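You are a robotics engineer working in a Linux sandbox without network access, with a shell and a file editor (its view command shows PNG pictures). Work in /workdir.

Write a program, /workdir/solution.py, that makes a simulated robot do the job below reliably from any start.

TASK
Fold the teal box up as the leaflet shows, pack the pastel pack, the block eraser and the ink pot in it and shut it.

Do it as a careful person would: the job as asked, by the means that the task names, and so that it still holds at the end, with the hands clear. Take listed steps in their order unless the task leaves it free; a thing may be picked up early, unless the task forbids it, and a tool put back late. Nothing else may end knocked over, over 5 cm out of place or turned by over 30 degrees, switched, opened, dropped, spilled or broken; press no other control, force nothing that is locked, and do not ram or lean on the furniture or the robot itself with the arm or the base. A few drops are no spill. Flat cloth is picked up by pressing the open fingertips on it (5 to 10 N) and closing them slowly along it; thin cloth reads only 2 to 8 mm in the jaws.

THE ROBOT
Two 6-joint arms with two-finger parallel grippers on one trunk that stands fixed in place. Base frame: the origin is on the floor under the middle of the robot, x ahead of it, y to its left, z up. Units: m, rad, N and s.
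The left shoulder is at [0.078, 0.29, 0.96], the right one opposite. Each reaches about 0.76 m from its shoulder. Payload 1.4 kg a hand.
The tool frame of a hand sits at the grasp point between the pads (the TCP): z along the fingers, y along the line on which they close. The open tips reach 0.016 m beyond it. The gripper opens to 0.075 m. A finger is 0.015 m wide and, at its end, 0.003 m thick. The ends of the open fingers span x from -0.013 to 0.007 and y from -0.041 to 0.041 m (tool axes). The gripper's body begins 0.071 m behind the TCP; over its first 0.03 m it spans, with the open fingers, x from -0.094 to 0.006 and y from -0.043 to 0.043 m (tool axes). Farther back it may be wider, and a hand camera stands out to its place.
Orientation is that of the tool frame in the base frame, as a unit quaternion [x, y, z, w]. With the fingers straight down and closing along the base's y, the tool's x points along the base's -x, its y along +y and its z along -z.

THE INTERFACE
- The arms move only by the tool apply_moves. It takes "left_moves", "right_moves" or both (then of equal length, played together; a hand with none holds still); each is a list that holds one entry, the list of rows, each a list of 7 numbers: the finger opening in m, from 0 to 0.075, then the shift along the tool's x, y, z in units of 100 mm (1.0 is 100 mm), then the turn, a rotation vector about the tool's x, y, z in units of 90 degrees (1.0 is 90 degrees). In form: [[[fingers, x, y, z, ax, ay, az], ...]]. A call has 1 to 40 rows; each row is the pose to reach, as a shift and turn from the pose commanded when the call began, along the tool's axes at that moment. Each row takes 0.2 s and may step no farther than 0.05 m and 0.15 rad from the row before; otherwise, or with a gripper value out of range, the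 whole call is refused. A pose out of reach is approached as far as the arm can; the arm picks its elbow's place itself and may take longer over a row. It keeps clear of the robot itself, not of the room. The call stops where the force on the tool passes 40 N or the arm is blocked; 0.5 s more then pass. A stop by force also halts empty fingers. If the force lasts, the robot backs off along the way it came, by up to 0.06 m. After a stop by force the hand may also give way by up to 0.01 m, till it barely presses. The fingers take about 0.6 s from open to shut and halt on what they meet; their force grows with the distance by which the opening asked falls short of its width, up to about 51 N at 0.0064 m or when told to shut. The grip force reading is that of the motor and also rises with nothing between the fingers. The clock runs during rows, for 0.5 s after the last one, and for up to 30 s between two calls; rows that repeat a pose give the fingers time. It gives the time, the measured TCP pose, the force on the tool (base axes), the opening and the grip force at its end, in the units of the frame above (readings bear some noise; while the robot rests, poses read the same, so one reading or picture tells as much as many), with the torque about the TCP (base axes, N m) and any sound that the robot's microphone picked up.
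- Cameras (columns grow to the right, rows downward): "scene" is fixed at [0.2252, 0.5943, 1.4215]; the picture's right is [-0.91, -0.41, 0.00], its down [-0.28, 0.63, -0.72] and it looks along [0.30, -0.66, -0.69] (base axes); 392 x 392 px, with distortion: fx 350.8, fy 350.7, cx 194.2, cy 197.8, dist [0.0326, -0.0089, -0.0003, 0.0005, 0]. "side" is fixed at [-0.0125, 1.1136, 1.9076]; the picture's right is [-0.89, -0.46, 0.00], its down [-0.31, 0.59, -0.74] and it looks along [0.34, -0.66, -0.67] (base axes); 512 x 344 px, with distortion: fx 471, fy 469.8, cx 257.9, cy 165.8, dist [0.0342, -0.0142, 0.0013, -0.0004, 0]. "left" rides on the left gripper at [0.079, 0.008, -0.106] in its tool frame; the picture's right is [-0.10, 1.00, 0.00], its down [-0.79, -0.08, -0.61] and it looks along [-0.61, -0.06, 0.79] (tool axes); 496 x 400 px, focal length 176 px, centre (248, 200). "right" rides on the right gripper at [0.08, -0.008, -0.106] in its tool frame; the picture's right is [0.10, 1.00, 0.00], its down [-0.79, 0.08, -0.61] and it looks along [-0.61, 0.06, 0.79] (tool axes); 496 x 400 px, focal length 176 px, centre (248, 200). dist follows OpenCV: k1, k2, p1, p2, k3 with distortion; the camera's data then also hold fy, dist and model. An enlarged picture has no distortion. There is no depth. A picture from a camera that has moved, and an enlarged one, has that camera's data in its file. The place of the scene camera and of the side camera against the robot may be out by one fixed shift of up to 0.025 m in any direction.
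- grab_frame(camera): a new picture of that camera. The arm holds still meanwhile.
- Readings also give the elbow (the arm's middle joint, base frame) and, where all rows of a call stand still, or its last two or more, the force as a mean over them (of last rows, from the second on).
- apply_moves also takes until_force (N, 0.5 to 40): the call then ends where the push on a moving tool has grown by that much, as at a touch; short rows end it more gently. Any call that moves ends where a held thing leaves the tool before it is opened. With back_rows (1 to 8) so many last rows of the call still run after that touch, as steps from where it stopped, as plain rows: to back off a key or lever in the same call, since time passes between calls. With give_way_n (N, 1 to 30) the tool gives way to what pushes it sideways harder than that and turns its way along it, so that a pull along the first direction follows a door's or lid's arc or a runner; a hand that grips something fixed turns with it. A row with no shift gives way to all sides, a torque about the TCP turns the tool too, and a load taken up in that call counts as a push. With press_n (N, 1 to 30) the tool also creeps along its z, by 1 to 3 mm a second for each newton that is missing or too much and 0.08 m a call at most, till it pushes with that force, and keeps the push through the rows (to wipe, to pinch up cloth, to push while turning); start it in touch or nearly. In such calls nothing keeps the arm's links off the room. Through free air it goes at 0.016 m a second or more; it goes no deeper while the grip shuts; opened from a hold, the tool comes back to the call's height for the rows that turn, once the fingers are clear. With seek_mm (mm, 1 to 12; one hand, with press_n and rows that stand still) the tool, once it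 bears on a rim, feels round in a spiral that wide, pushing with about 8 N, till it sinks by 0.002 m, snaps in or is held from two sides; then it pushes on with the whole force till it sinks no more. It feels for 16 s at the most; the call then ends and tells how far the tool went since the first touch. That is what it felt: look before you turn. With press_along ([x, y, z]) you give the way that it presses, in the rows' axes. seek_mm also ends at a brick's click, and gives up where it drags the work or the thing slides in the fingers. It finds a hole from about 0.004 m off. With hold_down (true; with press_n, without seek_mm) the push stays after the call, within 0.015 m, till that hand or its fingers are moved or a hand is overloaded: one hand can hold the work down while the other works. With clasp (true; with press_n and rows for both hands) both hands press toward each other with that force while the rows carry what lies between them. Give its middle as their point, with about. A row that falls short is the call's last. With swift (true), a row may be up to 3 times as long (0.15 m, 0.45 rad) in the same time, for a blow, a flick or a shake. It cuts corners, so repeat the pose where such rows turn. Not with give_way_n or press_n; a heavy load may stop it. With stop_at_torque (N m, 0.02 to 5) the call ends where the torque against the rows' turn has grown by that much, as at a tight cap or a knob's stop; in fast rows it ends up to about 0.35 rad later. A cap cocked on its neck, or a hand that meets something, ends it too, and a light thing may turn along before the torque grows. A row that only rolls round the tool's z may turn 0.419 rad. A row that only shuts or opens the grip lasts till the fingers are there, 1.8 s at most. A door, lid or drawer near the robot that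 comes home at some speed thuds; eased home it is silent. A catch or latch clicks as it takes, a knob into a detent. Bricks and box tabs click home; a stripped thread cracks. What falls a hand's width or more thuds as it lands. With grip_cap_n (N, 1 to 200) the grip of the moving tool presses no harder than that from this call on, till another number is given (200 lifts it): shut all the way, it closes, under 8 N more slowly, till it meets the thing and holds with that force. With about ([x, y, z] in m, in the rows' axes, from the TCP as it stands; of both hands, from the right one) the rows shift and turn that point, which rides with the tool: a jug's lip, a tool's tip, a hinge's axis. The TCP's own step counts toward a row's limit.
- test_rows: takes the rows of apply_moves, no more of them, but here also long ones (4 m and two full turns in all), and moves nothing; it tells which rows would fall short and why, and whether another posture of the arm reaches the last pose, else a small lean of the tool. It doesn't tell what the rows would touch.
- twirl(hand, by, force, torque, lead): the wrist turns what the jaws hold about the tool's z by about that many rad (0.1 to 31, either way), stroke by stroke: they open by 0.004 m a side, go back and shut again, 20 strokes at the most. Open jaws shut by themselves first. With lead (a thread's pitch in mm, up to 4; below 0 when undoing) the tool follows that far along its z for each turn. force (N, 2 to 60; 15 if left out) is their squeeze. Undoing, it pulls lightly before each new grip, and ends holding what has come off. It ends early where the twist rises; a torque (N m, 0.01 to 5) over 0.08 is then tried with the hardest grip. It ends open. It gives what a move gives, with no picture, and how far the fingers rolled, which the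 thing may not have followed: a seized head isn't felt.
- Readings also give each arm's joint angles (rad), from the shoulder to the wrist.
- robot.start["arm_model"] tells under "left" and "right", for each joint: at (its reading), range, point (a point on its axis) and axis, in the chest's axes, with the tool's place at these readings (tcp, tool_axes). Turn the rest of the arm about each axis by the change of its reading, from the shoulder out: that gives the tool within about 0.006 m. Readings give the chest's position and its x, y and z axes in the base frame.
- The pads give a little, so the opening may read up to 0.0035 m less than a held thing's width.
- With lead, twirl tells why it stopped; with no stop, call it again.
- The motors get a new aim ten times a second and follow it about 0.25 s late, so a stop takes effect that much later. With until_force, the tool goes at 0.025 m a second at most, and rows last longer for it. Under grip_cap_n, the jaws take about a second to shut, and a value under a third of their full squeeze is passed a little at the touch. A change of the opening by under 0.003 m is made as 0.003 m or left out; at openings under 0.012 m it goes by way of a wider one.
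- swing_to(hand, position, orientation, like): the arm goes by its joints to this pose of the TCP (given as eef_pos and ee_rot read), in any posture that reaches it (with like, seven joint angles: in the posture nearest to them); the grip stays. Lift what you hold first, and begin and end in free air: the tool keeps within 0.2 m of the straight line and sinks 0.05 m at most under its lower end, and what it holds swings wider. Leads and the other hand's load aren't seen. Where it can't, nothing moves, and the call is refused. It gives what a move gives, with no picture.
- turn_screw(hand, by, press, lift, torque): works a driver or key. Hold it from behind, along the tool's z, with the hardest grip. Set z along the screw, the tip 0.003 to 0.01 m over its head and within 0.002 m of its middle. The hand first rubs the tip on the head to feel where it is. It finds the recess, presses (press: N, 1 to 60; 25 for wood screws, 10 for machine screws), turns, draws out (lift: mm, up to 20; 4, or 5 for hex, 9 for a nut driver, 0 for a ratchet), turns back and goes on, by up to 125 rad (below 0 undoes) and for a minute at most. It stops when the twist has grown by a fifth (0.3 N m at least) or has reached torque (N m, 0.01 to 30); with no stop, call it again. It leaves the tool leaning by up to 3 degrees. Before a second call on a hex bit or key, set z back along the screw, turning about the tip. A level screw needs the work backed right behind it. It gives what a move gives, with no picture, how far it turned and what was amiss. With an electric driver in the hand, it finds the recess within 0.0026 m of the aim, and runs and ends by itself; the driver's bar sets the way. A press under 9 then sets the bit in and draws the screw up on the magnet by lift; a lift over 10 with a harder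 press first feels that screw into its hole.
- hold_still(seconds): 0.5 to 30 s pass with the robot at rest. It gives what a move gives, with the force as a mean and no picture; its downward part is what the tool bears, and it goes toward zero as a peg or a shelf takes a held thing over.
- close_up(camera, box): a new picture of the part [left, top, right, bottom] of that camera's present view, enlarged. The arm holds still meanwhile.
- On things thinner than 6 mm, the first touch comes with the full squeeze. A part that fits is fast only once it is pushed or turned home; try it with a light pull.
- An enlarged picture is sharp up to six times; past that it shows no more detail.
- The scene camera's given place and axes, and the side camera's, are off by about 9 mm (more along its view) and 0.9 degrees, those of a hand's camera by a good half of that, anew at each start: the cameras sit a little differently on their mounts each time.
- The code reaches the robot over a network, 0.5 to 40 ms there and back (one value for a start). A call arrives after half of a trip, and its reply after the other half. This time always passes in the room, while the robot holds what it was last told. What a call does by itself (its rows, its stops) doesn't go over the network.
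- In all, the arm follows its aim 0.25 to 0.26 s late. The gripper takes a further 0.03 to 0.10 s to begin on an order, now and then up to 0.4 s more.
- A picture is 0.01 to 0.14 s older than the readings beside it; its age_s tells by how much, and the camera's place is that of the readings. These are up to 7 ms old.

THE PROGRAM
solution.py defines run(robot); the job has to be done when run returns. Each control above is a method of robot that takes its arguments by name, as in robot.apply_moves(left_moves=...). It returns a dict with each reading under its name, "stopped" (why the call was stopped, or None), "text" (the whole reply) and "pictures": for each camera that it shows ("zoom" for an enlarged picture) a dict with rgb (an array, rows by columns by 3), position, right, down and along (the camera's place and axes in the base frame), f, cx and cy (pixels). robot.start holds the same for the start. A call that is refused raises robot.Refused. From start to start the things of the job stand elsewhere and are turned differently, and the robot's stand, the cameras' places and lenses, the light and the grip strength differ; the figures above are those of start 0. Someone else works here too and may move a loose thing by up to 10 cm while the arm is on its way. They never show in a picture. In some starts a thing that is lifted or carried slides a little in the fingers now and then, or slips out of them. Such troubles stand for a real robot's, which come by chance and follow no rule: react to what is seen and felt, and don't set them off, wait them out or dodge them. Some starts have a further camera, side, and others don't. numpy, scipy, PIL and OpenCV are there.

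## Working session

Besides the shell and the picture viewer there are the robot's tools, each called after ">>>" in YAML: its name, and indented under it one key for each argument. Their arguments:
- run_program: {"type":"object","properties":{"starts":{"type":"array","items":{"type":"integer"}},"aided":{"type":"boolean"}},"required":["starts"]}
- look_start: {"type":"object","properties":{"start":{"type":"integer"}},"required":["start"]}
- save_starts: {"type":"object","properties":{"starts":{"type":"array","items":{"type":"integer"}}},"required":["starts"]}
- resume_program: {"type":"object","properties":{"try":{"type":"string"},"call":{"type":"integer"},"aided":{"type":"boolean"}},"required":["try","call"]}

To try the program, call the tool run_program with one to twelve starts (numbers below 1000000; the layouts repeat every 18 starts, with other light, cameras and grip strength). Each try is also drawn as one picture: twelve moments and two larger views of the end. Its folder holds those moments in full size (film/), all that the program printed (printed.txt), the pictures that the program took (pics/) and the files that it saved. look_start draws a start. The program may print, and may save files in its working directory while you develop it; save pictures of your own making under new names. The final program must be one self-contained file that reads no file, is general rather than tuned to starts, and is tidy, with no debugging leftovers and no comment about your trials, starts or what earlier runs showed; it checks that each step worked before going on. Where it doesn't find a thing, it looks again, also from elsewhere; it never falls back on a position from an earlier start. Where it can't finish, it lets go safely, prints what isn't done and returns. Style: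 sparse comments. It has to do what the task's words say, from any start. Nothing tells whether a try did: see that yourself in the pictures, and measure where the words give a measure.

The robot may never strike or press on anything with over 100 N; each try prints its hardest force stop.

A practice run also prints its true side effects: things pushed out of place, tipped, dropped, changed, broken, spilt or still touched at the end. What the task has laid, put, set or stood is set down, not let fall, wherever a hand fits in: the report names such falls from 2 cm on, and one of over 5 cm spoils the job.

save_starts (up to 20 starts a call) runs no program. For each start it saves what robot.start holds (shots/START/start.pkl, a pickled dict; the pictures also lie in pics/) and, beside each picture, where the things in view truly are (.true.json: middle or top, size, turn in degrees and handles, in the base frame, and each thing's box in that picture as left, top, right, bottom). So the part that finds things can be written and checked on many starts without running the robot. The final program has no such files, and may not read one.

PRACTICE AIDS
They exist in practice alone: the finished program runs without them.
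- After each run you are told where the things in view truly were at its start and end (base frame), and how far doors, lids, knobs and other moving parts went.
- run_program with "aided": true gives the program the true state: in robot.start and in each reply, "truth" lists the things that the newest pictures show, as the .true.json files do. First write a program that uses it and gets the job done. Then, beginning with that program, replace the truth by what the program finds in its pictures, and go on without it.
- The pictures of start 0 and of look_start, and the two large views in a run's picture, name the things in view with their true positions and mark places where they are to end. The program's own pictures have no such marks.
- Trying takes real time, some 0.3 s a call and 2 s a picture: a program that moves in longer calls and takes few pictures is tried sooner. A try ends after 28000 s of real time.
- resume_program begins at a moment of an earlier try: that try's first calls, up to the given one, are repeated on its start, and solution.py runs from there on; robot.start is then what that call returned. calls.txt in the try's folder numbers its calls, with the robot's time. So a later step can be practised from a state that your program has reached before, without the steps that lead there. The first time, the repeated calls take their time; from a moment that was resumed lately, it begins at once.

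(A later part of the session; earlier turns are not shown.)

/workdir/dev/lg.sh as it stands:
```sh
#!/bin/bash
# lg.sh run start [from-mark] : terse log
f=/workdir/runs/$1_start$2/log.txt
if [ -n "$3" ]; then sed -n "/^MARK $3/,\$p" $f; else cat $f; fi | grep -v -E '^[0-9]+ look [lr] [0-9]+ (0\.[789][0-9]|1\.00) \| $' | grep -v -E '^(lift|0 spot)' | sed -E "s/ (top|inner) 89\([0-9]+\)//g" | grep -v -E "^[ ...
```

```bash
cd /workdir; cat src/e_job.py | sed -n 480,915p; cat src/f_run.py
```

```text
                    dict(p=vec(-0.056, 0.06, 0.008), gap=0.0094, grip=0, rows=4), dict(rows=4))
            say('pinch', hand)  #D
            if hand.opening < 0.0115:
                break
        self.lock_front(hand, self.hands[-1])

    def lock_front(self, hand, other):
        """One hand keeps the fold shut, the other presses its tabs into the floor."""
        clicks = self.clicks
        hand.go(dict(push=-3 * UP, rows=4), grip_cap_n=8)
        self.withdraw(other, 0.02, 0.045)
        for u in -0.061, -0.065, -0.057, -0.071:
            spot = vec(u, -0.07, 0.048)
            over = dict(p=spot + 0.02 * UP, R=turn(U, 18) @ self.facing(), gap=0, pace=0.02)
            other.go(over)
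            self.peek(other, dict(dict.fromkeys(LOCKED, 89), top=72, inner=108))
            other.go(over)
            other.settle(0.002)
            other.go(dict(p=spot, pace=0.005))
            for force in 6, 20:
                if other.at[2] > 0.035:
                    other.go(dict(push=-force * UP), dict(rows=2))
            say('press', other, hand)  #D
            if other.at[2] > 0.032:
                hand.go(dict(gap=0.014, grip=None, rows=4), dict(gap=0.0094, grip=0, rows=5), grip_cap_n=200)
                say('again', other, hand)  #D
            other.go(EASE, dict(p=spot + 0.025 * UP))
            if self.clicks >= clicks + 2:
                break
        hand.finger = 0
        other.park()
        self.unsettle(0.004, 2)
        self.withdraw(hand, 0.07, 0.09)
        if self.clicks > clicks:
            self.locked()
        self.expect('front', self.angle('front'), 35, 93)
        self.look(hand)
        if self.angle('front') > 83:
            self.locked()

    def locked(self):
        for name in LOCKED:
            self.angles[name] = 89.3
            self.leeway.pop(name, None)
            self.unsure.pop(name, None)

    def fold_front(self):
        if self.angle('front') < 20:
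            self.berth(0.38, 0.11, -0.145)
            self.rock()
            return
        if self.hands[-1].grip is None:
            self.berth(0.385, 0.11, -0.075)
        if sum(map(self.angle, ROLL)) < 42:
            self.raise_front()
        else:
            self.roll_front()

    def pin_down(self):
        self.hold(self.hands[-1], vec(-0.012, -0.058, 2 * HALF), -V, -20 * UP, 90, (17, 25, 10))

    def raise_back(self):
        """Lifts the lid by its left wing, held so lightly that it turns between the fingers."""
        hand, course = self.hands[1], np.linspace(self.angle('back'), 94, 8)

        def pose(angle, pitch):
            T = self.blank.frames({**self.angles, 'back': angle, 'left wing': 90})['left wing']
            return apply(T, vec(0.165, 0.113, 0)), self.facing(pitch)

        def poses(start, end):
            return [pose(*step) for step in zip(course, np.linspace(start, end, 8))]

        self.pin_down()
        hand.finger = 0
        way = first(way for way in itertools.product((5, 15, 25), (56, 50, 44, 38, 32))
                    if hand.reaches([backed(poses(*way)[0])] + poses(*way), margin=0.14))
        log('plan back', way)  #D
        self.straddle(hand, lambda: poses(*way)[0], 0.036)
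        hand.go(dict(gap=0.003, grip=0, rows=6), grip_cap_n=10)
        self.expect('back', 45, 0, 65)
        self.expect('left wing', 92, 75, 110)
        self.unsettle(0.005, 2)
        stops = trail(poses(*way), pace=0.012)
        hand.go(*(dict(stop, push=2 * turn(V, -angle) @ UP) for stop, angle in zip(stops[1:], course[1:])))
        say('raised', hand)  #D
        self.call('hold_still', seconds=12)
        hand.go(*(dict(stop, push=ZERO) for stop, angle in zip(stops[::-1], course[::-1]) if angle > 50))
        self.withdraw(hand, 0.036)
        self.look(hand)

    def fold_flap(self):
        """Takes the flap between the fingers and rolls it in while the lid sinks and the box slides back."""
        hand, now, last = self.hands[1], self.angle('flap'), 120

        def pose(tilt, back, lid, flap, slide=0):
            depth = 0.233 + 0.006 * np.clip((flap - 90) / 60, 0, 1)
            p, R = self.grasp('flap', vec(depth, 0.015, 0), -U, -1, tilt, dict(back=back, lid=lid, flap=flap))
            return p + slide * U, R

        def start(tilt, lead):
            back, lid = self.angle('back'), self.angle('lid')
            return pose(tilt, back, lid, self.angle('flap'))[0], pose(tilt, back, lid, now + lead)[1]

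        def course(lead, slide):
            return np.linspace((self.angle('back'), self.angle('lid'), now + lead, 0), (12, 0, last, slide), 8)

        def plans():
            for margin, lead, tilt in itertools.product((0.25, 0.12), range(0, 56, 4), (-12, -25)):
                poses = [backed(start(tilt, lead)), start(tilt, lead)]
                if hand.reaches(poses, margin=margin):
                    for slide in 0, 0.03, 0.06:
                        if hand.reaches(poses + [pose(tilt, *a) for a in course(lead, slide)], margin=0.12):
                            yield tilt, lead, slide

        self.hands[-1].park()
        hand.finger = 0
        tilt, lead, slide = first(plans())
        log('plan flap', tilt, lead, last, slide)  #D
        self.straddle(hand, lambda: start(tilt, lead), 0.065)
        poses = [pose(tilt, *a) for a in course(lead, slide)]
        self.expect('back', 30, 0, 70)
        self.expect('lid', 8, 0, 40)
        self.expect('flap', 0.52 * last, 0, 110)
        say('straddled', hand)  #D
        hand.go(dict(gap=0.004, rows=8, push=-2 * UP))
        say('forked', hand)  #D
        for part in poses[:3], poses[3:6], poses[6:]:
            hand.go(*trail(part, pace=0.01))
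            say('rolled', hand)  #D
        self.call('hold_still', seconds=12)
        hand.go(*trail((pose(tilt, *a, slide) for a in np.linspace((12, 0, last), (30, 0, 0.52 * last), 4)), pace=0.012))
        self.withdraw(hand, 0.03, 0.06)
        self.state[:3] = apply(self.box(), slide * U)
        self.unsettle(0.015, 3)
        self.look(hand)

    def glance(self, hand, thing):
        """Looks for a thing, and at the box and the other things too where they show."""
        view, _ = self.peek(hand)
        thing.forget()
        for other in self.things:
            self.spot(hand, view, other, 0.42 if other is thing else 0.72)
        return thing.pose is not None

    def find(self, thing):
        for s, x, y in (-1, 0.33, -0.12), (-1, 0.42, -0.18), (-1, 0.3, 0.07), (1, 0.3, 0.15), (1, 0.42, 0.22):
            hand = self.hands[s]
            self.hands[-s].park()
            hand.go(*hand.leave(), dict(q=hand.overhead(x, y), gap=0.075))
            if self.glance(hand, thing):
                return
        raise Trouble(f'the {thing.name} was not found')

    def hindrances(self, thing):
        points = np.vstack([self.blank.cloud(self.angles), self.blank.surface(self.angles)] + [
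            other.top(self.lies(other)) for other in self.things if other is not thing and other.pose is not None])
        return points[points[:, 2] > 0.008]

    def drops(self, thing, points, grip):
        """The roomiest places in the box near a thing's own, with the hand's yaw and the room left to the fingers."""
        (pitch, start, width), slot, drops = grip, thing.slot[:3, 3], []
        kept = np.vstack([UP + U] + [other.top(other.slot) for other in self.things if other is not thing and not other.packed])
        places = lattice(np.linspace(-0.027, 0.037, 9), np.linspace(-0.063, 0.063, 19), [0.005])
        places = places[KDTree(points[:, :2]).query(places[:, :2])[0] > thing.size[0] / 2 + 0.005]
        for place, end in itertools.product(sorted(places, key=lambda p: norm(p - slot))[:45], range(-30, 140, 15)):
            T = frame(turn(UP, end - start) @ self.lies(thing)[:3, :3], place)
            gap = thing.gap(T, points).min()
            if gap > 0.005 and thing.fits(T):
                room = spare(points, (place, turn(UP, end) @ self.facing(pitch)), width + 0.01)
                merit = min(gap, 0.012) + min(room, 0.006) + 0.6 * min(thing.gap(T, kept).min(), 0.01)
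                drops.append((merit - 0.3 * norm(place - slot) - 2e-5 * abs(end - 75), place, end, room))
        return [drop[1:] for drop in sorted(drops, key=lambda drop: -drop[0])[:60]]

    def carries(self, hand, thing):
        """Ways to lift a thing into the box: the hand's poses and the width gripped."""
        T, points = self.lies(thing), self.hindrances(thing)
        here = T[:3, 3] + 0.002 * UP
        grips = [(pitch, wrap(bearing(*T[:2, 0]) + 90 * k - 45) + 45, thing.size[1 - k % 2])
                 for pitch in outward(4, -28, 40) for k in range(4) if thing.size[1 - k % 2] < 0.06]
        grips.sort(key=lambda g: abs(g[0]) + 0.1 * abs(g[1] - 45) + 600 * g[2])
        for need, (pitch, start, width) in itertools.product((0.005, 0, -0.003), grips):
            pick = here, turn(UP, start) @ self.facing(pitch)
            if spare(points, pick, width + 0.018) < max(need, 0) or not hand.reaches([raised(pick, 0.06), pick], margin=0.14):
                continue
            for there, end, room in self.drops(thing, points, (pitch, start, width)):
                corner = vec(there[0], here[1], here[2])
                stations = (here, start), ((here + corner) / 2, (start + end) / 2), (corner, end), (there, end)
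                over = [(p + 0.055 * UP, turn(UP, a) @ self.facing(pitch)) for p, a in stations]
                poses = [pick, *over, (there, over[-1][1])]
                if room > need and hand.solve(*over[-1], margin=0.14) is not None and min(
                        spare(points, pose, width + 0.01) for pose in over) > need and hand.reaches(poses, margin=0.14):
                    log('  drop', mm([room]))  #D
                    yield poses, width

    def fetches(self, hand, thing):
        """Ways to slide a thing to a handier place: gripped if it is tall, else under the shut fingertips."""
        here, points, back = self.lies(thing)[:3, 3], self.hindrances(thing), np.linalg.inv(self.mapped())
        shoulder, tall = apply(back, hand.chain.point[0]), int(thing.size[2] > 0.025)
        places = apply(back, lattice(np.arange(max(self.edge + 0.06, 0.3), 0.55, 0.015), np.arange(-0.3, 0.05, 0.015), [0]))
        places[:, 2] = 0
        paths = np.linspace(here, places, 16)
        room = np.minimum(self.room(apply(self.mapped(), paths), but=thing), KDTree(points[:, :2]).query(paths[..., :2])[0])
        free = room.min(0) >= min(norm(thing.size[:2]) / 2, room[0, 0] - 0.003)
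        merit = room[-1].clip(max=0.06) - 0.3 * abs(norm((places - shoulder)[:, :2]) - 0.4) - 0.1 * norm(places - here)
        heading, own = bearing(*(here - shoulder)[:2]), bearing(*self.lies(thing)[:2, 0])
        swings = sorted((0, -15, 15), key=lambda swing: tall * abs(wrap(heading + swing - own, 90)))
        ends = [places[i] for i in np.argsort(-merit) if free[i] and norm(places[i] - here) > 0.025][:40:4]
        holds = [(0.016, 0.008, thing.size[0]), (0.006, 0.016, thing.size[0])] * tall + [(0, thing.size[2], 0)]
        for (depth, height, width), end, pitch, swing in itertools.product(holds, ends, outward(3, -36, 63), swings):
            for roll in [0] if width else (-90, 90, 0):
                R = turn(UP, heading + swing) @ self.facing(pitch, roll)
                poses = [(p + R[:, 2] * [depth, depth, 0] + height * UP, R) for p in np.linspace(here, end, 17)]
                way = [raised(poses[0], 0.025), *poses[::8], raised(poses[-1], 0.025)]
                if hand.solve(*poses[0], margin=0.08) is not None and all(
                        spare(points, pose, 2 * width) > 0.006 for pose in poses) and hand.reaches(way, margin=0.08):
                    yield poses[::8], width

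    def handlings(self, hand, thing):
        return itertools.chain(self.carries(hand, thing), self.fetches(hand, thing))

    def lower_in(self, hand, over, put):
        """Whether the box shows below and the held thing comes down on its floor."""
        if self.peek(hand)[1] < 0.45:
            return False
        hand.go(*trail([over]))
        hand.settle(0.002)
        hand.go(*trail([put], pace=0.008), dict(push=-2 * UP, rows=2))
        return hand.at[2] < put[0][2] + 0.0085

    def transfer(self, hand, thing, poses, width):
        pick, *way, put = poses
        fetching = len(way) == 1
        gap = 0 if width == 0 else 0.07 if fetching else min(width + 0.022, 0.075)
        hand.go(*trail([raised(pick, thing.size[2] + 0.008 - pick[0][2])], gap=gap, pace=0.012))
        hand.settle(0.002)
        hand.go(*trail([pick], pace=0.008), dict(push=-(4 if width == 0 else 1.5 * (not fetching)) * UP, rows=2))
        thing.forget()
        if width:
            hand.go(dict(gap=width, grip=0, rows=9), grip_cap_n=8)
        say('took', hand)  #D
        if width == 0 or -0.006 < hand.opening - width < 0.016:
            if fetching:
                hand.go(*trail([*way, put], pace=0.01))
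            else:
                hand.go(dict(push=ZERO), *trail(way[:1], pace=0.015), *trail(way[1:], pace=0.025))
                say('over', hand)  #D
                if hand.opening > width - 0.006 and not self.lower_in(hand, way[-1], put):
                    hand.go(dict(push=ZERO), *trail(way[::-1], pace=0.02), *trail([pick], pace=0.008))
                    for other in self.things:
                        other.forget()
                    raise Trouble(f'the {thing.name} found no place in the box')
        say('put', hand)  #D
        p, gap = hand.goal[0], gap if fetching else max(width, hand.opening) + 0.012
        hand.go(dict(gap=gap, grip=None, rows=4), grip_cap_n=200)
        hand.go(dict(EASE, p=p + (0.025 if fetching else 0.055) * UP, pace=0.012))
        hand.go(*hand.leave(), dict(gap=0.075))
        self.glance(hand, thing)

    def take(self, hand, thing):
        """Goes above a thing until a look from there bears the plan out, and then moves it."""
        self.hands[-hand.side].park()
        poses = None
        for _ in range(4):
            before, (poses, width) = poses, first(self.handlings(hand, thing))
            log('plan', thing.name, len(poses), mm([width]), *('%.0f/%.0f' % (bearing(*R[:2, 1]) - 90, np.degrees(np.arccos(-R[2, 2]))) for _, R in (poses[0], poses[-1])), mm(poses[-1][0][:2]))  #D
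            p, R = poses[0]
            near = before and norm(p - before[0][0]) < 0.025 and norm(R[:, 2] - before[0][1][:, 2]) < 0.5
            if not near or norm(rotvec(R.T @ before[0][1])) > 0.5:
                hand.go(*hand.route(p + (hand.above(p, R, 0, None)[0] - p) * 0.4, R, 0.075))
            if near:
                return self.transfer(hand, thing, poses, width)
            hand.settle()
            if not self.glance(hand, thing) or thing.stowed:
                return

    def pack(self):
        """Takes the next thing to a good place in the box, or at least nearer."""
        loose = [thing for thing in self.things if not thing.stowed]
        for hand in self.hands.values():
            hand.finger = 0
        for thing in loose:
            if thing.pose is None:
                return self.find(thing)
            if thing.packed and (self.attempt > 5 or not any(self.carries(self.hands[-1], thing))):
                thing.stowed = True
                return
        beside = [thing.pose[1, 3] for thing in loose if not thing.packed and thing.pose[1, 3] < self.state[1]]
        y = max(beside + [-0.05]) + 0.15 + 0.03 * (self.setbacks % 3)
        self.berth(0.365, y, -0.047, lattice([0, 0.1], [-0.125], [0]))
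        self.take(*first((self.hands[s], thing) for s in (-1, 1) for thing in loose if any(self.handlings(self.hands[s], thing))))

    def lid_pose(self, back, lid, least=0):
        """The shut fingers' edge on the lid's corner, so aslant that it keeps the box down; at last their tip on the lid."""
        T = self.blank.frames({'back': back, 'lid': lid})['lid']
        pitch = np.interp(back + lid, (50, 90, 130, 142, 159, 180), (least, 36, 48, 48, 25, 10))
        R = turn(V, -pitch) @ turn(U, -np.interp(lid, (15, 40), (25, 38))) @ self.facing()
        down = R[:, 2] / norm(R[::2, 2])
        down = down if back + lid < 90 + pitch else down[1] * V - T[:3, 0]
        return apply(T, vec(0.2265, 0.013, -HALF)) + 0.028 * down - 0.006 * R[:, 0], R

    def lower_lid(self):
        """The left hand pulls the lid over until the flap hangs above the front wall; the right one stops the box."""
        hand, helper = self.hands[1], self.hands[-1]
        R, stop = turn(V, -27) @ turn(U, 38) @ self.facing(0, 90), vec(-0.071, -0.028, 0.033)

        def pose(total, least=0):
            return self.lid_pose(min(90, total - lid), max(lid, total - 90), least)

        def ways():
            for least in range(0, 36, 3):
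                poses = [pose(total, least) for total in np.linspace(back + lid, max(90, back + lid), 8)]
                behind = poses[0][0] - 0.028 * poses[0][1][:, 0], poses[0][1]
                if hand.reaches([backed(behind, 0.05), behind] + poses):
                    yield [backed(behind, 0.05), behind] + poses

        hand.finger = 0
        self.let_go()
        back, lid = self.angle('back'), self.angle('lid')
        hand.go(*hand.route(*first(ways())[0], 0))
        helper.go(*helper.route(stop + vec(-0.008, 0, 0.03), R, 0))
        self.look(helper)
        helper.go(dict(p=stop - 0.006 * U, R=R, pace=0.01), dict(p=stop))
        helper.settle(0.002)
        back, lid = self.angle('back'), self.angle('lid')
        stops = trail(first(ways()), pace=0.008)
        self.expect('back', 90, 25, 92)
        self.expect('lid', AJAR, 0, 98)
        hand.go(*stops[:2], dict(stops[2], pace=0.005, push=-U), *stops[3:])
        for p, R in (pose(total) for total in (102, 114, 126) if total > back + lid + 4):
            self.shove(hand, [p], 2, R=R)
            say('lid', hand, helper)  #D
        rest = [pose(total) for total in (138, 148, 153) if total > back + lid]
        hand.go(*trail(rest, pace=0.006, bias=np.zeros(6), push=-1.5 * UP))
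        for _ in range(4):
            lack = 500 * (hand.at - self.lid_pose(90, AJAR)[0]) @ turn(V, 90 - AJAR)[:, 2]
            say('69 felt %.0f' % (AJAR - lack), hand, helper)  #D
            if abs(lack) < 3:
                return
            hand.go(dict(p=hand.goal[0] - 0.0016 * np.clip(lack, -8, 8) * UP))
        if abs(lack) > 7:
            raise Trouble('the lid does not come down')

    def cage(self, lid, pitch, gap, lift=0):
        """A stop for the right hand: its far finger on the lid, the near one before the flap."""
        R = turn(V, -pitch) @ turn(U, 33) @ self.facing(0, 90)
        spot = apply(self.blank.frames({'back': 90, 'lid': lid})['lid'], vec(0.205, -0.055, -HALF))
        return dict(p=spot - 0.006 * R[:, 0] + lift * UP, R=R, gap=gap, pace=0.005)

    def tuck_flap(self):
        """The right hand takes the lid over and squeezes the flap in, against the left one behind the box."""
        hand, prop = self.hands[-1], self.hands[1]
        hand.finger, behind = -1, vec(0.0715, -0.04, 0.028)
        p = hand.goal[0]
        hand.go(dict(p=p - 0.01 * U), dict(p=p + vec(-0.015, -0.01, 0.095), pace=0.012),
                dict(self.cage(AJAR, 10, 0.06, 0.038), pace=0.01), self.cage(AJAR, 10, 0.06, 0.015))
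        hand.settle(0.002)
        say('over', hand)  #D
        hand.go(dict(self.cage(AJAR, 10, 0.06), push=-1.2 * UP))
        p = prop.goal[0]
        prop.go(dict(EASE, p=p + 0.025 * UP, pace=0.008), dict(p=behind + vec(0.012, 0, 0.06), R=turn(U, -35) @ self.facing()),
                dict(p=behind + 0.012 * U, pace=0.015), dict(p=behind, pace=0.004))
        prop.settle(0.002)
        for force in 4.5, 5.5, 7:
            hand.go(dict(bias=hand.catch_up()))
            say('caged', hand, prop)  #D
            hand.go(dict(self.cage(AJAR, 12, 0.038), rows=4))
            self.play({hand: [dict(self.cage(AJAR, 36, 0.025), push=3 * U - 1.5 * UP, rows=8), dict(push=force * U - 1.5 * UP, rows=4)],
                       prop: [dict(push=-3 * U), dict(push=-force * U)]})
            say('tucked', hand, prop)  #D
            hand.go(dict(self.cage(75, 36, 0.024), push=hand.push - UP, pace=0.004))
            say('in', hand, prop)  #D
            self.play({hand: [dict(self.cage(78, 12, 0.024), push=-3 * UP, rows=6)], prop: [EASE]})
            say('upright', hand, prop)  #D
            hand.go(dict(self.cage(90, 0, 0.027), push=-2 * UP, rows=3))
            say('press', hand, prop)  #D
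            if hand.at[2] < 0.067:
                hand.go(dict(push=-4 * UP))
                break
            hand.go(dict(EASE, gap=0.06, rows=3), dict(self.cage(AJAR - 2, 10, 0.06), push=-UP))
        prop.go(dict(p=behind + 0.012 * U), dict(p=behind + vec(0.02, 0, 0.07)))
        prop.park()
        self.call('hold_still', seconds=4)
        say('held', hand)  #D
        p = hand.goal[0]
        hand.go(dict(EASE, rows=3), dict(p=p + 0.02 * UP, pace=0.004), dict(p=p + vec(-0.02, 0, 0.12), pace=0.012))

    def shut(self):
        self.berth(0.36, 0.1, -0.047)
        self.lower_lid()
        self.tuck_flap()
        self.hands[-1].park()
        self.expect('back', 87, 25, 92)
        self.expect('lid', 92, 0, 98)
        self.expect('flap', 87, 25, 92)
        self.unsettle(0.015, 6)
        hand = self.hands[1]
        hand.go(dict(q=hand.overhead(0.3, self.state[1] + 0.1), gap=0.075))
        self.look(hand)

    def fold_side(self, s):
        if self.angle(SIDES[-s] + 'side') > 60:
            self.berth(0.36 if self.ahead > 0 else 0.43, 0.11, -0.03, self.finger_room(s, 'side'))
        self.fold_up(s, 'side')

    def fold_wing(self, s):
        self.berth(0.312, 0.09, 0.005, self.finger_room(s, 'wing'))
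        self.fold_up(s, 'wing')

    def steps(self):
        """What is to be done, how to tell that it is, and a step toward it."""
        def past(name, least):
            return lambda: self.angle(name) > least

        def packed(count):
            return lambda: sum(thing.stowed for thing in self.things) >= count

        def berthed(step, *place):
            return lambda: (self.berth(*place), step())

        def cramped(s):
            return max(0, 0.005 - self.room(apply(self.mapped(), self.finger_room(s, 'side')), 0.025).min()), -s * self.ahead

        for s in sorted(SIDES, key=cramped):
            yield f'fold up the {SIDES[s]}side', past(SIDES[s] + 'side', 66), partial(self.fold_side, s)
        yield 'turn the lid away', lambda: self.ahead > 0, self.turn_round
        for s, (e, ear) in itertools.product((-1, 1), ((1, 'back ear'), (-1, 'front ear'))):
            yield (f'fold in the {SIDES[s]}{ear}', past(SIDES[s] + ear, 76),
                   berthed(partial(self.fold_ear, s, e), 0.365, 0.11, -0.03))
        yield 'roll in the front wall', lambda: min(map(self.angle, ROLL)) > 83, self.fold_front
        for s in SIDES:
            yield f'fold in the {SIDES[s]}wing', past(SIDES[s] + 'wing', 87.5), partial(self.fold_wing, s)
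        yield 'raise the back wall', past('back', 28), berthed(self.raise_back, 0.32, 0.1, -0.05)
        yield 'fold in the flap', past('flap', 48), berthed(self.fold_flap, 0.318, 0.1, 0)
        for count in 1, 2, 3:
            yield 'pack the things', packed(count), self.pack
        yield 'shut the lid', lambda: self.angle('back') + self.angle('lid') > 168, self.shut


def run(robot):
    job, steps = Job(robot), []
    try:
        job.begin()
        steps = list(job.steps())
        while steps:
            job.achieve(*steps[0])
            mark(job, '%02d' % (16 - len(steps)))  #D
            steps.pop(0)
        print('The box is folded, packed and shut.')
    except Trouble as trouble:
        print(f'Stopped: {trouble}. Not done: {", ".join(dict.fromkeys(step[0] for step in steps)) or "all of the job"}.')
    finally:
        for _ in range(3):
            with suppress(Trouble):
                job.let_go()
```

```bash
cd /workdir; dev/lg.sh 068 70 11 | head -120
```

```text
MARK 11 359 t740 {'LBE': 86, 'back': 35, 'LW': 91, 'LS': 90, 'flap': 66, 'RW': 93, 'RBE': 86, 'LFE': 90, 'front': 89, 'top': 88, 'RS': 89, 'inner': 91, 'RFE': 90}
berth 365,100 0.0 gain 0.046
363 look l 148 0.83 lid 3(-1) | 
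368 carried l@55,106,29 e2,1,0 f0,0,0 g2 | box 0.373 0.095 -1 t1
370 look l 150 0.81 lid 3(-1) | box 0.372 0.096 -1 t0
plan pastel pack 3 0 45/0 45/0 -70,-154
375 look r 82 0.83 lid 2(-1) | 
375 spot r pack 0.93 -116,-192,-92 err -2,1,-1
375 spot r eraser 0.63 -10,-208,56 err -2,1,-3
375 spot r pot 0.46 -67,263,-62 err -171,431,19
plan pastel pack 3 0 -60/0 -60/0 -68,-154
380 took r@-116,-194,16 e0,-2,-1 f0,0,-3 g0 | 
381 put r@-87,-169,17 e-18,-16,0 f2,2,-7 g0 | 
385 look r 87 0.69 lid 3(-1) | 
385 spot r pack 0.90 -86,-168,-91 err -1,1,-0
385 spot r eraser 0.89 -7,-208,-121 err 0,1,-0
385 spot r pot 0.80 102,-167,-82 err -2,0,-1
  drop 6
  drop 6
plan pastel pack 6 45 -1/0 0/0 -3,-49
389 spot r pack 0.91 -86,-168,-91 err -1,1,-0
389 spot r eraser 0.89 -9,-208,-122 err -2,1,-1
389 spot r pot 0.56 95,259,-170 err -9,426,1
  drop 6
plan pastel pack 6 45 -1/0 0/0 -3,-49
392 took r@-88,-169,0 e-1,0,-2 f0,0,0 g45 | 
393 over r@0,-43,60 e3,6,0 f0,0,1 g45 | 
397 put r@-1,-50,5 e2,-1,0 f0,0,-2 g45 | 
401 look r 162 0.78 | box 0.372 0.098 -1 t0
401 spot r pack 0.92 0,-50,-92 err 1,1,-2
401 spot r eraser 0.92 -7,-211,-122 err 0,0,-1
401 spot r pot 0.55 112,395,56 err 8,564,-43
MARK 12 401 t835 {'LBE': 86, 'back': 35, 'LW': 91, 'LS': 90, 'flap': 66, 'RW': 93, 'RBE': 86, 'LFE': 90, 'front': 89, 'top': 88, 'RS': 89, 'inner': 91, 'RFE': 90}
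  drop 6
  drop 6
plan block eraser 6 28 -32/0 -30/0 5,7
405 look r 161 0.85 lid 2(-1) | 
405 spot r eraser 0.94 -8,-211,-120 err 0,0,1
405 spot r pot 0.09 -5,-48,89 err -109,121,-10
  drop 6
plan block eraser 6 28 -30/0 -30/0 5,7
408 took r@-7,-210,1 e1,0,-1 f0,0,-1 g27 | 
409 over r@6,14,61 e1,7,1 f0,-1,0 g27 | 
415 put r@6,9,4 e1,2,-1 f0,-1,-2 g27 | 
419 spot r pack 0.90 0,-51,-89 err 1,0,1
419 spot r eraser 0.93 3,9,-121 err 2,1,-1
419 spot r pot 0.79 102,-167,9 err -2,2,0
MARK 13 419 t866 {'LBE': 86, 'back': 35, 'LW': 91, 'LS': 90, 'flap': 66, 'RW': 93, 'RBE': 86, 'LFE': 90, 'front': 89, 'top': 88, 'RS': 89, 'inner': 91, 'RFE': 90}
  drop 8
  drop 8
plan ink pot 6 32 9/20 90/20 -3,63
422 look r 171 0.91 lid 2(-1) | 
422 spot r eraser 0.00 
422 spot r pot 0.85 104,-169,-81 err 0,0,0
  drop 8
plan ink pot 6 32 9/20 90/20 -3,63
425 took r@108,-169,4 e3,0,2 f0,0,-2 g34 | 
   >> 426 stopped in row 23 (right hand): the held thing left the tool; the commanded pose is now the measured one
427 over r@1,72,61 e4,9,1 f0,-1,0 g0 | 
427 put r@1,72,61 e4,9,1 f0,-1,0 g0 | 
428 !! pack the things: the right hand does not reach  | 
434 look l 197 0.69 LBE 90(86) back 31(35) | 
437 look r 209 0.70 lid 2(-1) | 
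437 spot r pack 0.95 2,-48,-89 err 3,3,1
437 spot r eraser 0.92 5,11,-120 err 3,3,0
437 spot r pot 0.71 3,-127,-2 err 3,1,-3
berth 373,150 0.0 gain 0.120
446 carried l@11,151,30 e1,1,0 f0,0,2 g2 | box 0.383 0.146 0 t0
  drop 11
plan ink pot 6 32 87/32 90/32 -3,63
452 look r 175 0.54 | 
452 spot r pot 0.61 -8,-182,13 err 5,-6,13
  drop 11
plan ink pot 6 32 13/32 90/32 -3,63
455 spot r pot 0.84 -15,-176,-95 err -2,0,-5
  drop 11
plan ink pot 6 32 85/32 90/32 -3,63
459 look r 204 0.61 | 
459 spot r pot 0.64 -12,-183,17 err 1,-7,17
  drop 11
plan ink pot 6 32 17/32 90/32 -3,63
462 spot r pot 0.83 -15,-176,-4 err -2,0,-4
  drop 11
  drop 11
plan ink pot 6 32 86/32 90/32 -3,63
465 look r 203 0.61 | 
465 spot r pot 0.61 -12,-184,20 err 1,-8,20
  drop 11
plan ink pot 6 32 20/32 90/32 -3,63
469 spot r pot 0.84 -15,-176,179 err -2,0,-1
  drop 11
plan ink pot 6 32 89/32 90/32 -3,63
472 look r 183 0.57 | 
472 spot r pot 0.59 -12,-185,-163 err 1,-9,17
  drop 11
plan ink pot 6 32 17/32 90/32 -3,63
475 spot r pot 0.85 -15,-176,-4 err -2,0,-4
  drop 11
  drop 11
plan ink pot 6 32 86/32 90/32 -3,63
479 look r 211 0.65 | 
479 spot r pot 0.61 -13,-184,-161 err 0,-8,19
  drop 11
plan ink pot 6 32 19/32 90/32 -3,63
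482 spot r pot 0.85 -15,-176,-1 err -2,0,-1
  drop 11
plan ink pot 6 32 89/32 90/32 -3,63
486 look r 188 0.58 | 
486 spot r pot 0.57 -11,-185,113 err 2,-9,23
  drop 11
plan ink pot 6 32 23/32 90/32 -3,63
489 spot r eraser 0.74 8,23,75 err 5,15,15
489 spot r pot 0.85 -15,-176,-3 err -2,0,-3
  drop 2
  drop 2
plan ink pot 6 32 87/32 75/32 29,56
492 look r 201 0.62 | 
492 spot r pot 0.63 -14,-183,-160 err -1,-7,20
  drop 2
plan ink pot 6 32 20/32 75/32 29,56
```

```bash
cd /workdir; ls runs/068_start70 | grep -v -E 'look_|spot_|fit_' | head -30; ls runs/068_start70 | grep -E '_4[56]' | head -30;  dev/lg.sh 068 76 11 | head -150
```

```text
calls.txt
film
film.png
log.txt
pics
printed.txt
solution.py
state_00.pkl
state_01.pkl
state_02.pkl
state_03.pkl
state_04.pkl
state_05.pkl
state_06.pkl
state_07.pkl
state_08.pkl
state_09.pkl
state_10.pkl
state_11.pkl
state_12.pkl
state_13.pkl
fit_452.jpg
fit_455.jpg
fit_459.jpg
fit_462.jpg
fit_465.jpg
fit_469.jpg
look_452.pkl
look_455.pkl
look_459.pkl
look_462.pkl
look_465.pkl
look_469.pkl
spot_452.pkl
spot_455.pkl
spot_459.pkl
spot_462.pkl
spot_465.pkl
spot_469.pkl
MARK 11 403 t800 {'LFE': 90, 'inner': 92, 'top': 87, 'front': 89, 'LS': 90, 'RFE': 90, 'LBE': 86, 'back': 38, 'RS': 89, 'RBE': 86, 'RW': 93, 'LW': 91, 'flap': 65}
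berth 385,120 0.0 gain 0.115
408 look l 127 0.77 back 35(38) lid 6(-0) | 
411 carried l@51,122,26 e2,-1,-1 f0,0,1 g2 | box 0.391 0.110 -1 t0
413 look l 133 0.79 back 35(38) lid 5(-0) flap 62(65) | box 0.389 0.110 -1 t0
  drop 5
  drop 6
plan pastel pack 6 45 -24/0 0/0 -3,-49
419 look r 169 0.86 back 35(38) lid 4(-0) flap 62(65) | 
419 spot r pack 0.91 42,-219,66 err -2,0,-1
419 spot r eraser 0.00 
419 spot r pot 0.12 33,-209,-84 err -202,-46,-21
  drop 6
plan pastel pack 6 45 -24/0 0/0 -3,-49
423 took r@39,-222,-1 e-2,-3,-3 f0,0,-1 g45 | 
   >> 424 stopped in row 16 (right hand): the held thing left the tool; the commanded pose is now the measured one
425 over r@-4,-48,61 e-1,1,1 f1,0,0 g0 | 
425 put r@-4,-48,61 e-1,1,1 f1,0,0 g0 | 
426 !! pack the things: the right hand does not reach  | 
432 look l 199 0.73 back 35(38) lid 4(-0) | 
435 look r 142 0.61 back 35(38) lid 3(-0) flap 63(65) | 
435 spot r pack 0.69 18,-62,-95 err 9,3,-88 TILT 90
435 spot r eraser 0.68 318,-156,94 err -1,-6,5
435 spot r pot 0.59 234,-170,115 err -2,-6,-2
MARK 12 435 t872 {'LFE': 90, 'inner': 92, 'top': 87, 'front': 89, 'LS': 90, 'RFE': 90, 'LBE': 86, 'back': 38, 'RS': 89, 'RBE': 86, 'RW': 93, 'LW': 91, 'flap': 65}
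  drop 13
  drop 13
plan ink pot 6 32 20/32 90/32 -3,56
438 look r 98 0.93 RW 90(93) back 35(38) lid 3(-0) | 
438 spot r eraser 0.81 308,-153,96 err -11,-4,7
438 spot r pot 0.75 229,-167,126 err -7,-3,9
  drop 13
plan ink pot 6 32 36/32 90/32 -3,56
444 took r@228,-167,-2 e-1,0,-4 f0,0,-1 g35 | 
445 over r@0,60,62 e3,4,2 f0,0,0 g35 | 
446 look r 104 0.85 LW 94(91) RW 90(93) | 
451 put r@-5,54,7 e-2,-2,2 f0,0,-2 g35 | 
455 look r 131 0.88 LW 93(91) RW 90(93) | 
455 spot r pack 0.00 
455 spot r eraser 0.00 
455 spot r pot 0.82 -4,62,82 err -1,3,-3
MARK 13 455 t907 {'LFE': 90, 'inner': 92, 'top': 87, 'front': 89, 'LS': 90, 'RFE': 90, 'LBE': 86, 'back': 38, 'RS': 89, 'RBE': 86, 'RW': 93, 'LW': 91, 'flap': 65}
plan block eraser 3 0 -233/39 -233/39 37,-227
460 look r 23 0.88 LW 93(91) RW 90(93) | 
460 spot r eraser 0.87 318,-151,-92 err -1,-1,-1
plan block eraser 3 0 -234/39 -234/39 37,-227
465 took r@315,-152,12 e-3,-1,-4 f0,0,-4 g0 | 
466 put r@32,-231,13 e-4,-3,-3 f0,0,-3 g0 | 
470 look r 276 0.77 LW 94(91) RW 89(93) | 
470 spot r eraser 0.92 37,-230,-92 err -2,0,-1
470 spot r pot 0.00 
  drop 8
  drop 8
plan block eraser 6 28 -2/12 30/12 5,0
473 look r 153 0.81 LW 94(91) RW 90(93) | 
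473 spot r eraser 0.92 40,-231,-90 err 1,-1,1
473 spot r pot 0.00 
  drop 8
plan block eraser 6 28 -0/12 30/12 5,0
476 took r@41,-236,1 e1,-4,-1 f0,1,-2 g26 | 
477 over r@8,3,62 e3,3,2 f0,0,-1 g26 | 
478 look r 118 0.84 LW 94(91) | 
482 put r@5,2,5 e0,2,0 f0,0,-2 g26 | 
486 spot r pack 0.32 25,-55,-87 err 15,10,-88 TILT 90
486 spot r eraser 0.89 6,2,-62 err 2,2,-3
486 spot r pot 0.72 -1,61,-14 err 2,3,-9
MARK 14 486 t977 {'LFE': 90, 'inner': 92, 'top': 87, 'front': 89, 'LS': 90, 'RFE': 90, 'LBE': 86, 'back': 38, 'RS': 89, 'RBE': 86, 'RW': 93, 'LW': 91, 'flap': 65}
491 look r 198 0.76 LW 94(91) | 
496 lid l@59,1,142 e-4,1,-2 f-1,-1,-1 g0 r@-70,-29,33 e1,-1,0 f-1,-1,1 g0 | box 0.387 0.110 -1 t0 back 91 lid 13 flap 70
497 lid l@39,-2,138 e-2,1,0 f0,-2,-2 g0 r@-70,-29,33 e1,-1,0 f-1,-1,1 g0 | box 0.387 0.110 0 t0 lid 24
498 lid l@16,-8,125 e-4,-1,-2 f0,-1,-1 g0 r@-70,-29,33 e1,-1,0 f-1,-1,1 g0 | lid 37
499 69 felt 60 l@-4,-9,93 e7,-1,2 f-3,2,1 g0 r@-70,-29,33 e1,-1,0 f-1,-1,1 g0 | lid 59
500 69 felt 66 l@-9,-8,84 e2,0,-1 f-1,1,0 g0 r@-70,-29,33 e1,-1,0 f-1,-1,1 g0 | lid 66
501 over r@-24,-50,108 e-1,0,1 f0,0,0 g60 | 
507 caged r@-26,-52,88 e-3,-2,-4 f0,-1,1 g60 l@70,-39,27 e-2,1,-1 f0,0,2 g0 | LBE 90 RBE 90
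509 tucked r@-30,-52,86 e-5,-2,-5 f5,0,0 g24 l@65,-40,26 e-7,0,-2 f-4,1,2 g0 | box 0.383 0.109 -3 t0 back 86 lid 74 flap 117
510 in r@-29,-51,76 e3,-1,2 f3,-1,-1 g25 l@64,-40,26 e-7,0,-2 f-4,0,2 g0 | box 0.383 0.109 -2 t0 lid 77 flap 125
511 upright r@-29,-51,73 e2,-1,3 f0,0,-3 g26 l@68,-38,26 e-4,2,-2 f0,0,0 g0 | lid 79 flap 116
512 press r@-27,-45,71 e7,5,21 f2,3,-9 g29 l@68,-38,26 e-3,2,-2 f0,0,0 g0 | box 0.384 0.110 -3 t0 lid 81 flap 104
514 caged r@-18,-50,96 e4,0,0 f-2,-1,1 g60 l@66,-38,26 e-6,2,-2 f1,-1,0 g0 | box 0.381 0.109 -4 t0 lid 64 flap 72
516 tucked r@-33,-55,82 e-8,-6,-10 f5,0,0 g26 l@62,-38,25 e-9,2,-3 f-5,0,0 g0 | lid 78 flap 116
517 in r@-32,-58,72 e0,-9,-2 f5,1,-3 g24 l@60,-38,26 e-12,2,-2 f-4,-1,0 g0 | box 0.378 0.107 -1 t0 lid 80 flap 128
518 upright r@-31,-56,73 e1,-6,3 f0,1,-5 g26 l@64,-37,26 e-7,3,-2 f1,-1,0 g0 | box 0.379 0.108 -2 t0 flap 119
519 press r@-29,-48,69 e5,2,20 f2,4,-9 g30 l@66,-37,25 e-5,3,-3 f0,-1,0 g0 | box 0.382 0.110 -2 t0 RW 92 flap 105
521 caged r@-20,-52,94 e2,-2,-2 f-2,-1,1 g60 l@66,-37,25 e-6,3,-3 f1,-1,0 g0 | box 0.381 0.111 -3 t0 lid 66 flap 74
523 tucked r@-14,-57,96 e11,-7,5 f4,0,-1 g25 l@49,-36,24 e-22,4,-4 f-4,-2,-1 g0 | box 0.366 0.107 3 t0 back 84 lid 60 flap 146
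   >> 524 stopped in row 5 (right hand): the held thing left the tool; the commanded pose is now the measured one
525 in r@-6,-54,93 e25,-4,19 f0,0,-2 g22 l@32,-34,23 e-39,6,-5 f-2,-2,-1 g0 | box 0.341 0.106 4 t0 LBE 88 back 73 RBE 88 flap 150
526 upright r@-3,-49,88 e29,1,19 f-4,1,-4 g23 l@54,-37,23 e-18,3,-5 f2,-1,-1 g0 | box 0.339 0.107 4 t0 back 67 lid 62 flap 163
527 press r@5,-43,85 e38,7,35 f-2,4,-10 g27 l@61,-38,26 e-10,2,-2 f1,-1,-1 g0 | box 0.336 0.111 3 t0 LBE 87 back 57 RBE 87 lid 67 flap 160
532 held r@-17,-48,95 e5,2,0 f-2,-1,1 g60 | box 0.319 0.111 1 t11 back 59 lid 54 flap 99
   >> 533 heard: thud, thud, thud
537 look l 3 0.02 LW 94(90) RW 94(92) back 51(59) lid 92(54) flap 86(99) | box 0.436 0.099 94 t90
537 !! shut the lid: the box is not seen where it should be  | 
541 look l 0 0.00 LW 104(90) RW 95(92) back 37(59) lid 92(54) flap 86(99) | 
544 look r 1 0.01 LW 95(90) RW 78(92) back 54(59) lid 92(54) flap 86(99) | 
547 look l 1 0.02 LW 78(90) RW 95(92) back 48(59) lid 92(54) flap 89(99) | 
548 !! shut the lid: the box was not found  | 
550 look l 0 0.00 LW 104(90) RW 95(92) back 37(59) lid 92(54) flap 86(99) | 
553 look r 3 0.03 LW 98(90) RW 78(92) back 54(59) lid 95(54) flap 77(99) | 
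556 look l 1 0.02 LBE 82(87) LW 84(90) RW 95(92) back 48(59) lid 92(54) flap 89(99) | 
557 !! shut the lid: the box was not found  | 
559 look l 0 0.00 LW 95(90) RW 95(92) back 37(59) lid 92(54) flap 86(99) | 
562 look r 1 0.01 LW 98(90) RW 78(92) back 54(59) lid 95(54) flap 77(99) | 
565 look l 2 0.03 LW 81(90) RW 95(92) back 45(59) lid 95(54) flap 89(99) | 
566 !! shut the lid: the box was not found  | 
568 look l 0 0.00 LW 95(90) RW 95(92) back 37(59) lid 92(54) flap 89(99) | 
571 look r 1 0.01 LW 95(90) RW 84(92) back 54(59) lid 92(54) flap 86(99) | 
574 look l 1 0.02 LBE 82(87) LW 86(90) RW 95(92) back 48(59) lid 92(54) flap 89(99) | 
575 !! shut the lid: the box was not found  | 
577 look l 0 0.00 LW 104(90) RW 95(92) back 37(59) lid 92(54) flap 86(99) | 
580 look r 1 0.01 LW 95(90) RW 78(92) back 54(59) lid 92(54) flap 86(99) | 
583 look l 1 0.01 LW 84(90) RW 95(92) back 45(59) lid 92(54) flap 86(99) | 
584 !! shut the lid: the box was not found  | 
586 look l 0 0.00 LW 104(90) RW 95(92) back 37(59) lid 92(54) flap 92(99) | 
589 look r 1 0.01 LW 95(90) RW 84(92) back 54(59) lid 92(54) flap 86(99) | 
592 look l 1 0.02 LBE 82(87) LW 86(90) RW 95(92) back 45(59) lid 95(54) flap 86(99) | 
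593 !! shut the lid: the box was not found  | 
595 look l 0 0.00 LW 104(90) RW 95(92) back 37(59) lid 92(54) flap 86(99) | 
598 look r 4 0.04 LW 98(90) RW 78(92) back 54(59) lid 95(54) flap 77(99) | 
601 look l 1 0.02 LW 84(90) RW 95(92) back 48(59) lid 92(54) flap 89(99) | 
602 !! shut the lid: the box was not found  | 
604 look l 0 0.00 LW 95(90) RW 95(92) back 37(59) lid 92(54) flap 86(99) | 
607 look r 1 0.01 LW 95(90) RW 84(92) back 54(59) lid 92(54) flap 86(99) | 
610 look l 1 0.02 LW 84(90) RW 95(92) back 48(59) lid 92(54) flap 89(99) | 
611 !! shut the lid: the box was not found  | 
613 look l 0 0.00 LW 104(90) RW 95(92) back 37(59) lid 92(54) flap 86(99) | 
616 look r 1 0.01 LW 95(90) RW 78(92) back 54(59) lid 92(54) flap 86(99) | 
619 look l 1 0.02 LW 84(90) RW 95(92) back 48(59) lid 92(54) flap 89(99) | 
620 !! shut the lid: the box was not found  | 
622 look l 0 0.00 LW 95(90) RW 95(92) back 37(59) lid 92(54) flap 86(99) | 
625 look r 1 0.01 LW 95(90) RW 78(92) back 54(59) lid 92(54) flap 89(99) | 
628 look l 1 0.02 LW 84(90) RW 95(92) back 48(59) lid 92(54) flap 86(99) | 
629 !! shut the lid: the box was not found  | 
MARK end 630 t1573 {'LFE': 90, 'inner': 92, 'top': 87, 'front': 89, 'LS': 90, 'RFE': 90, 'LBE': 87, 'back': 59, 'RS': 89, 'RBE': 87, 'lid': 54, 'RW': 92, 'LW': 90, 'flap': 99}
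```

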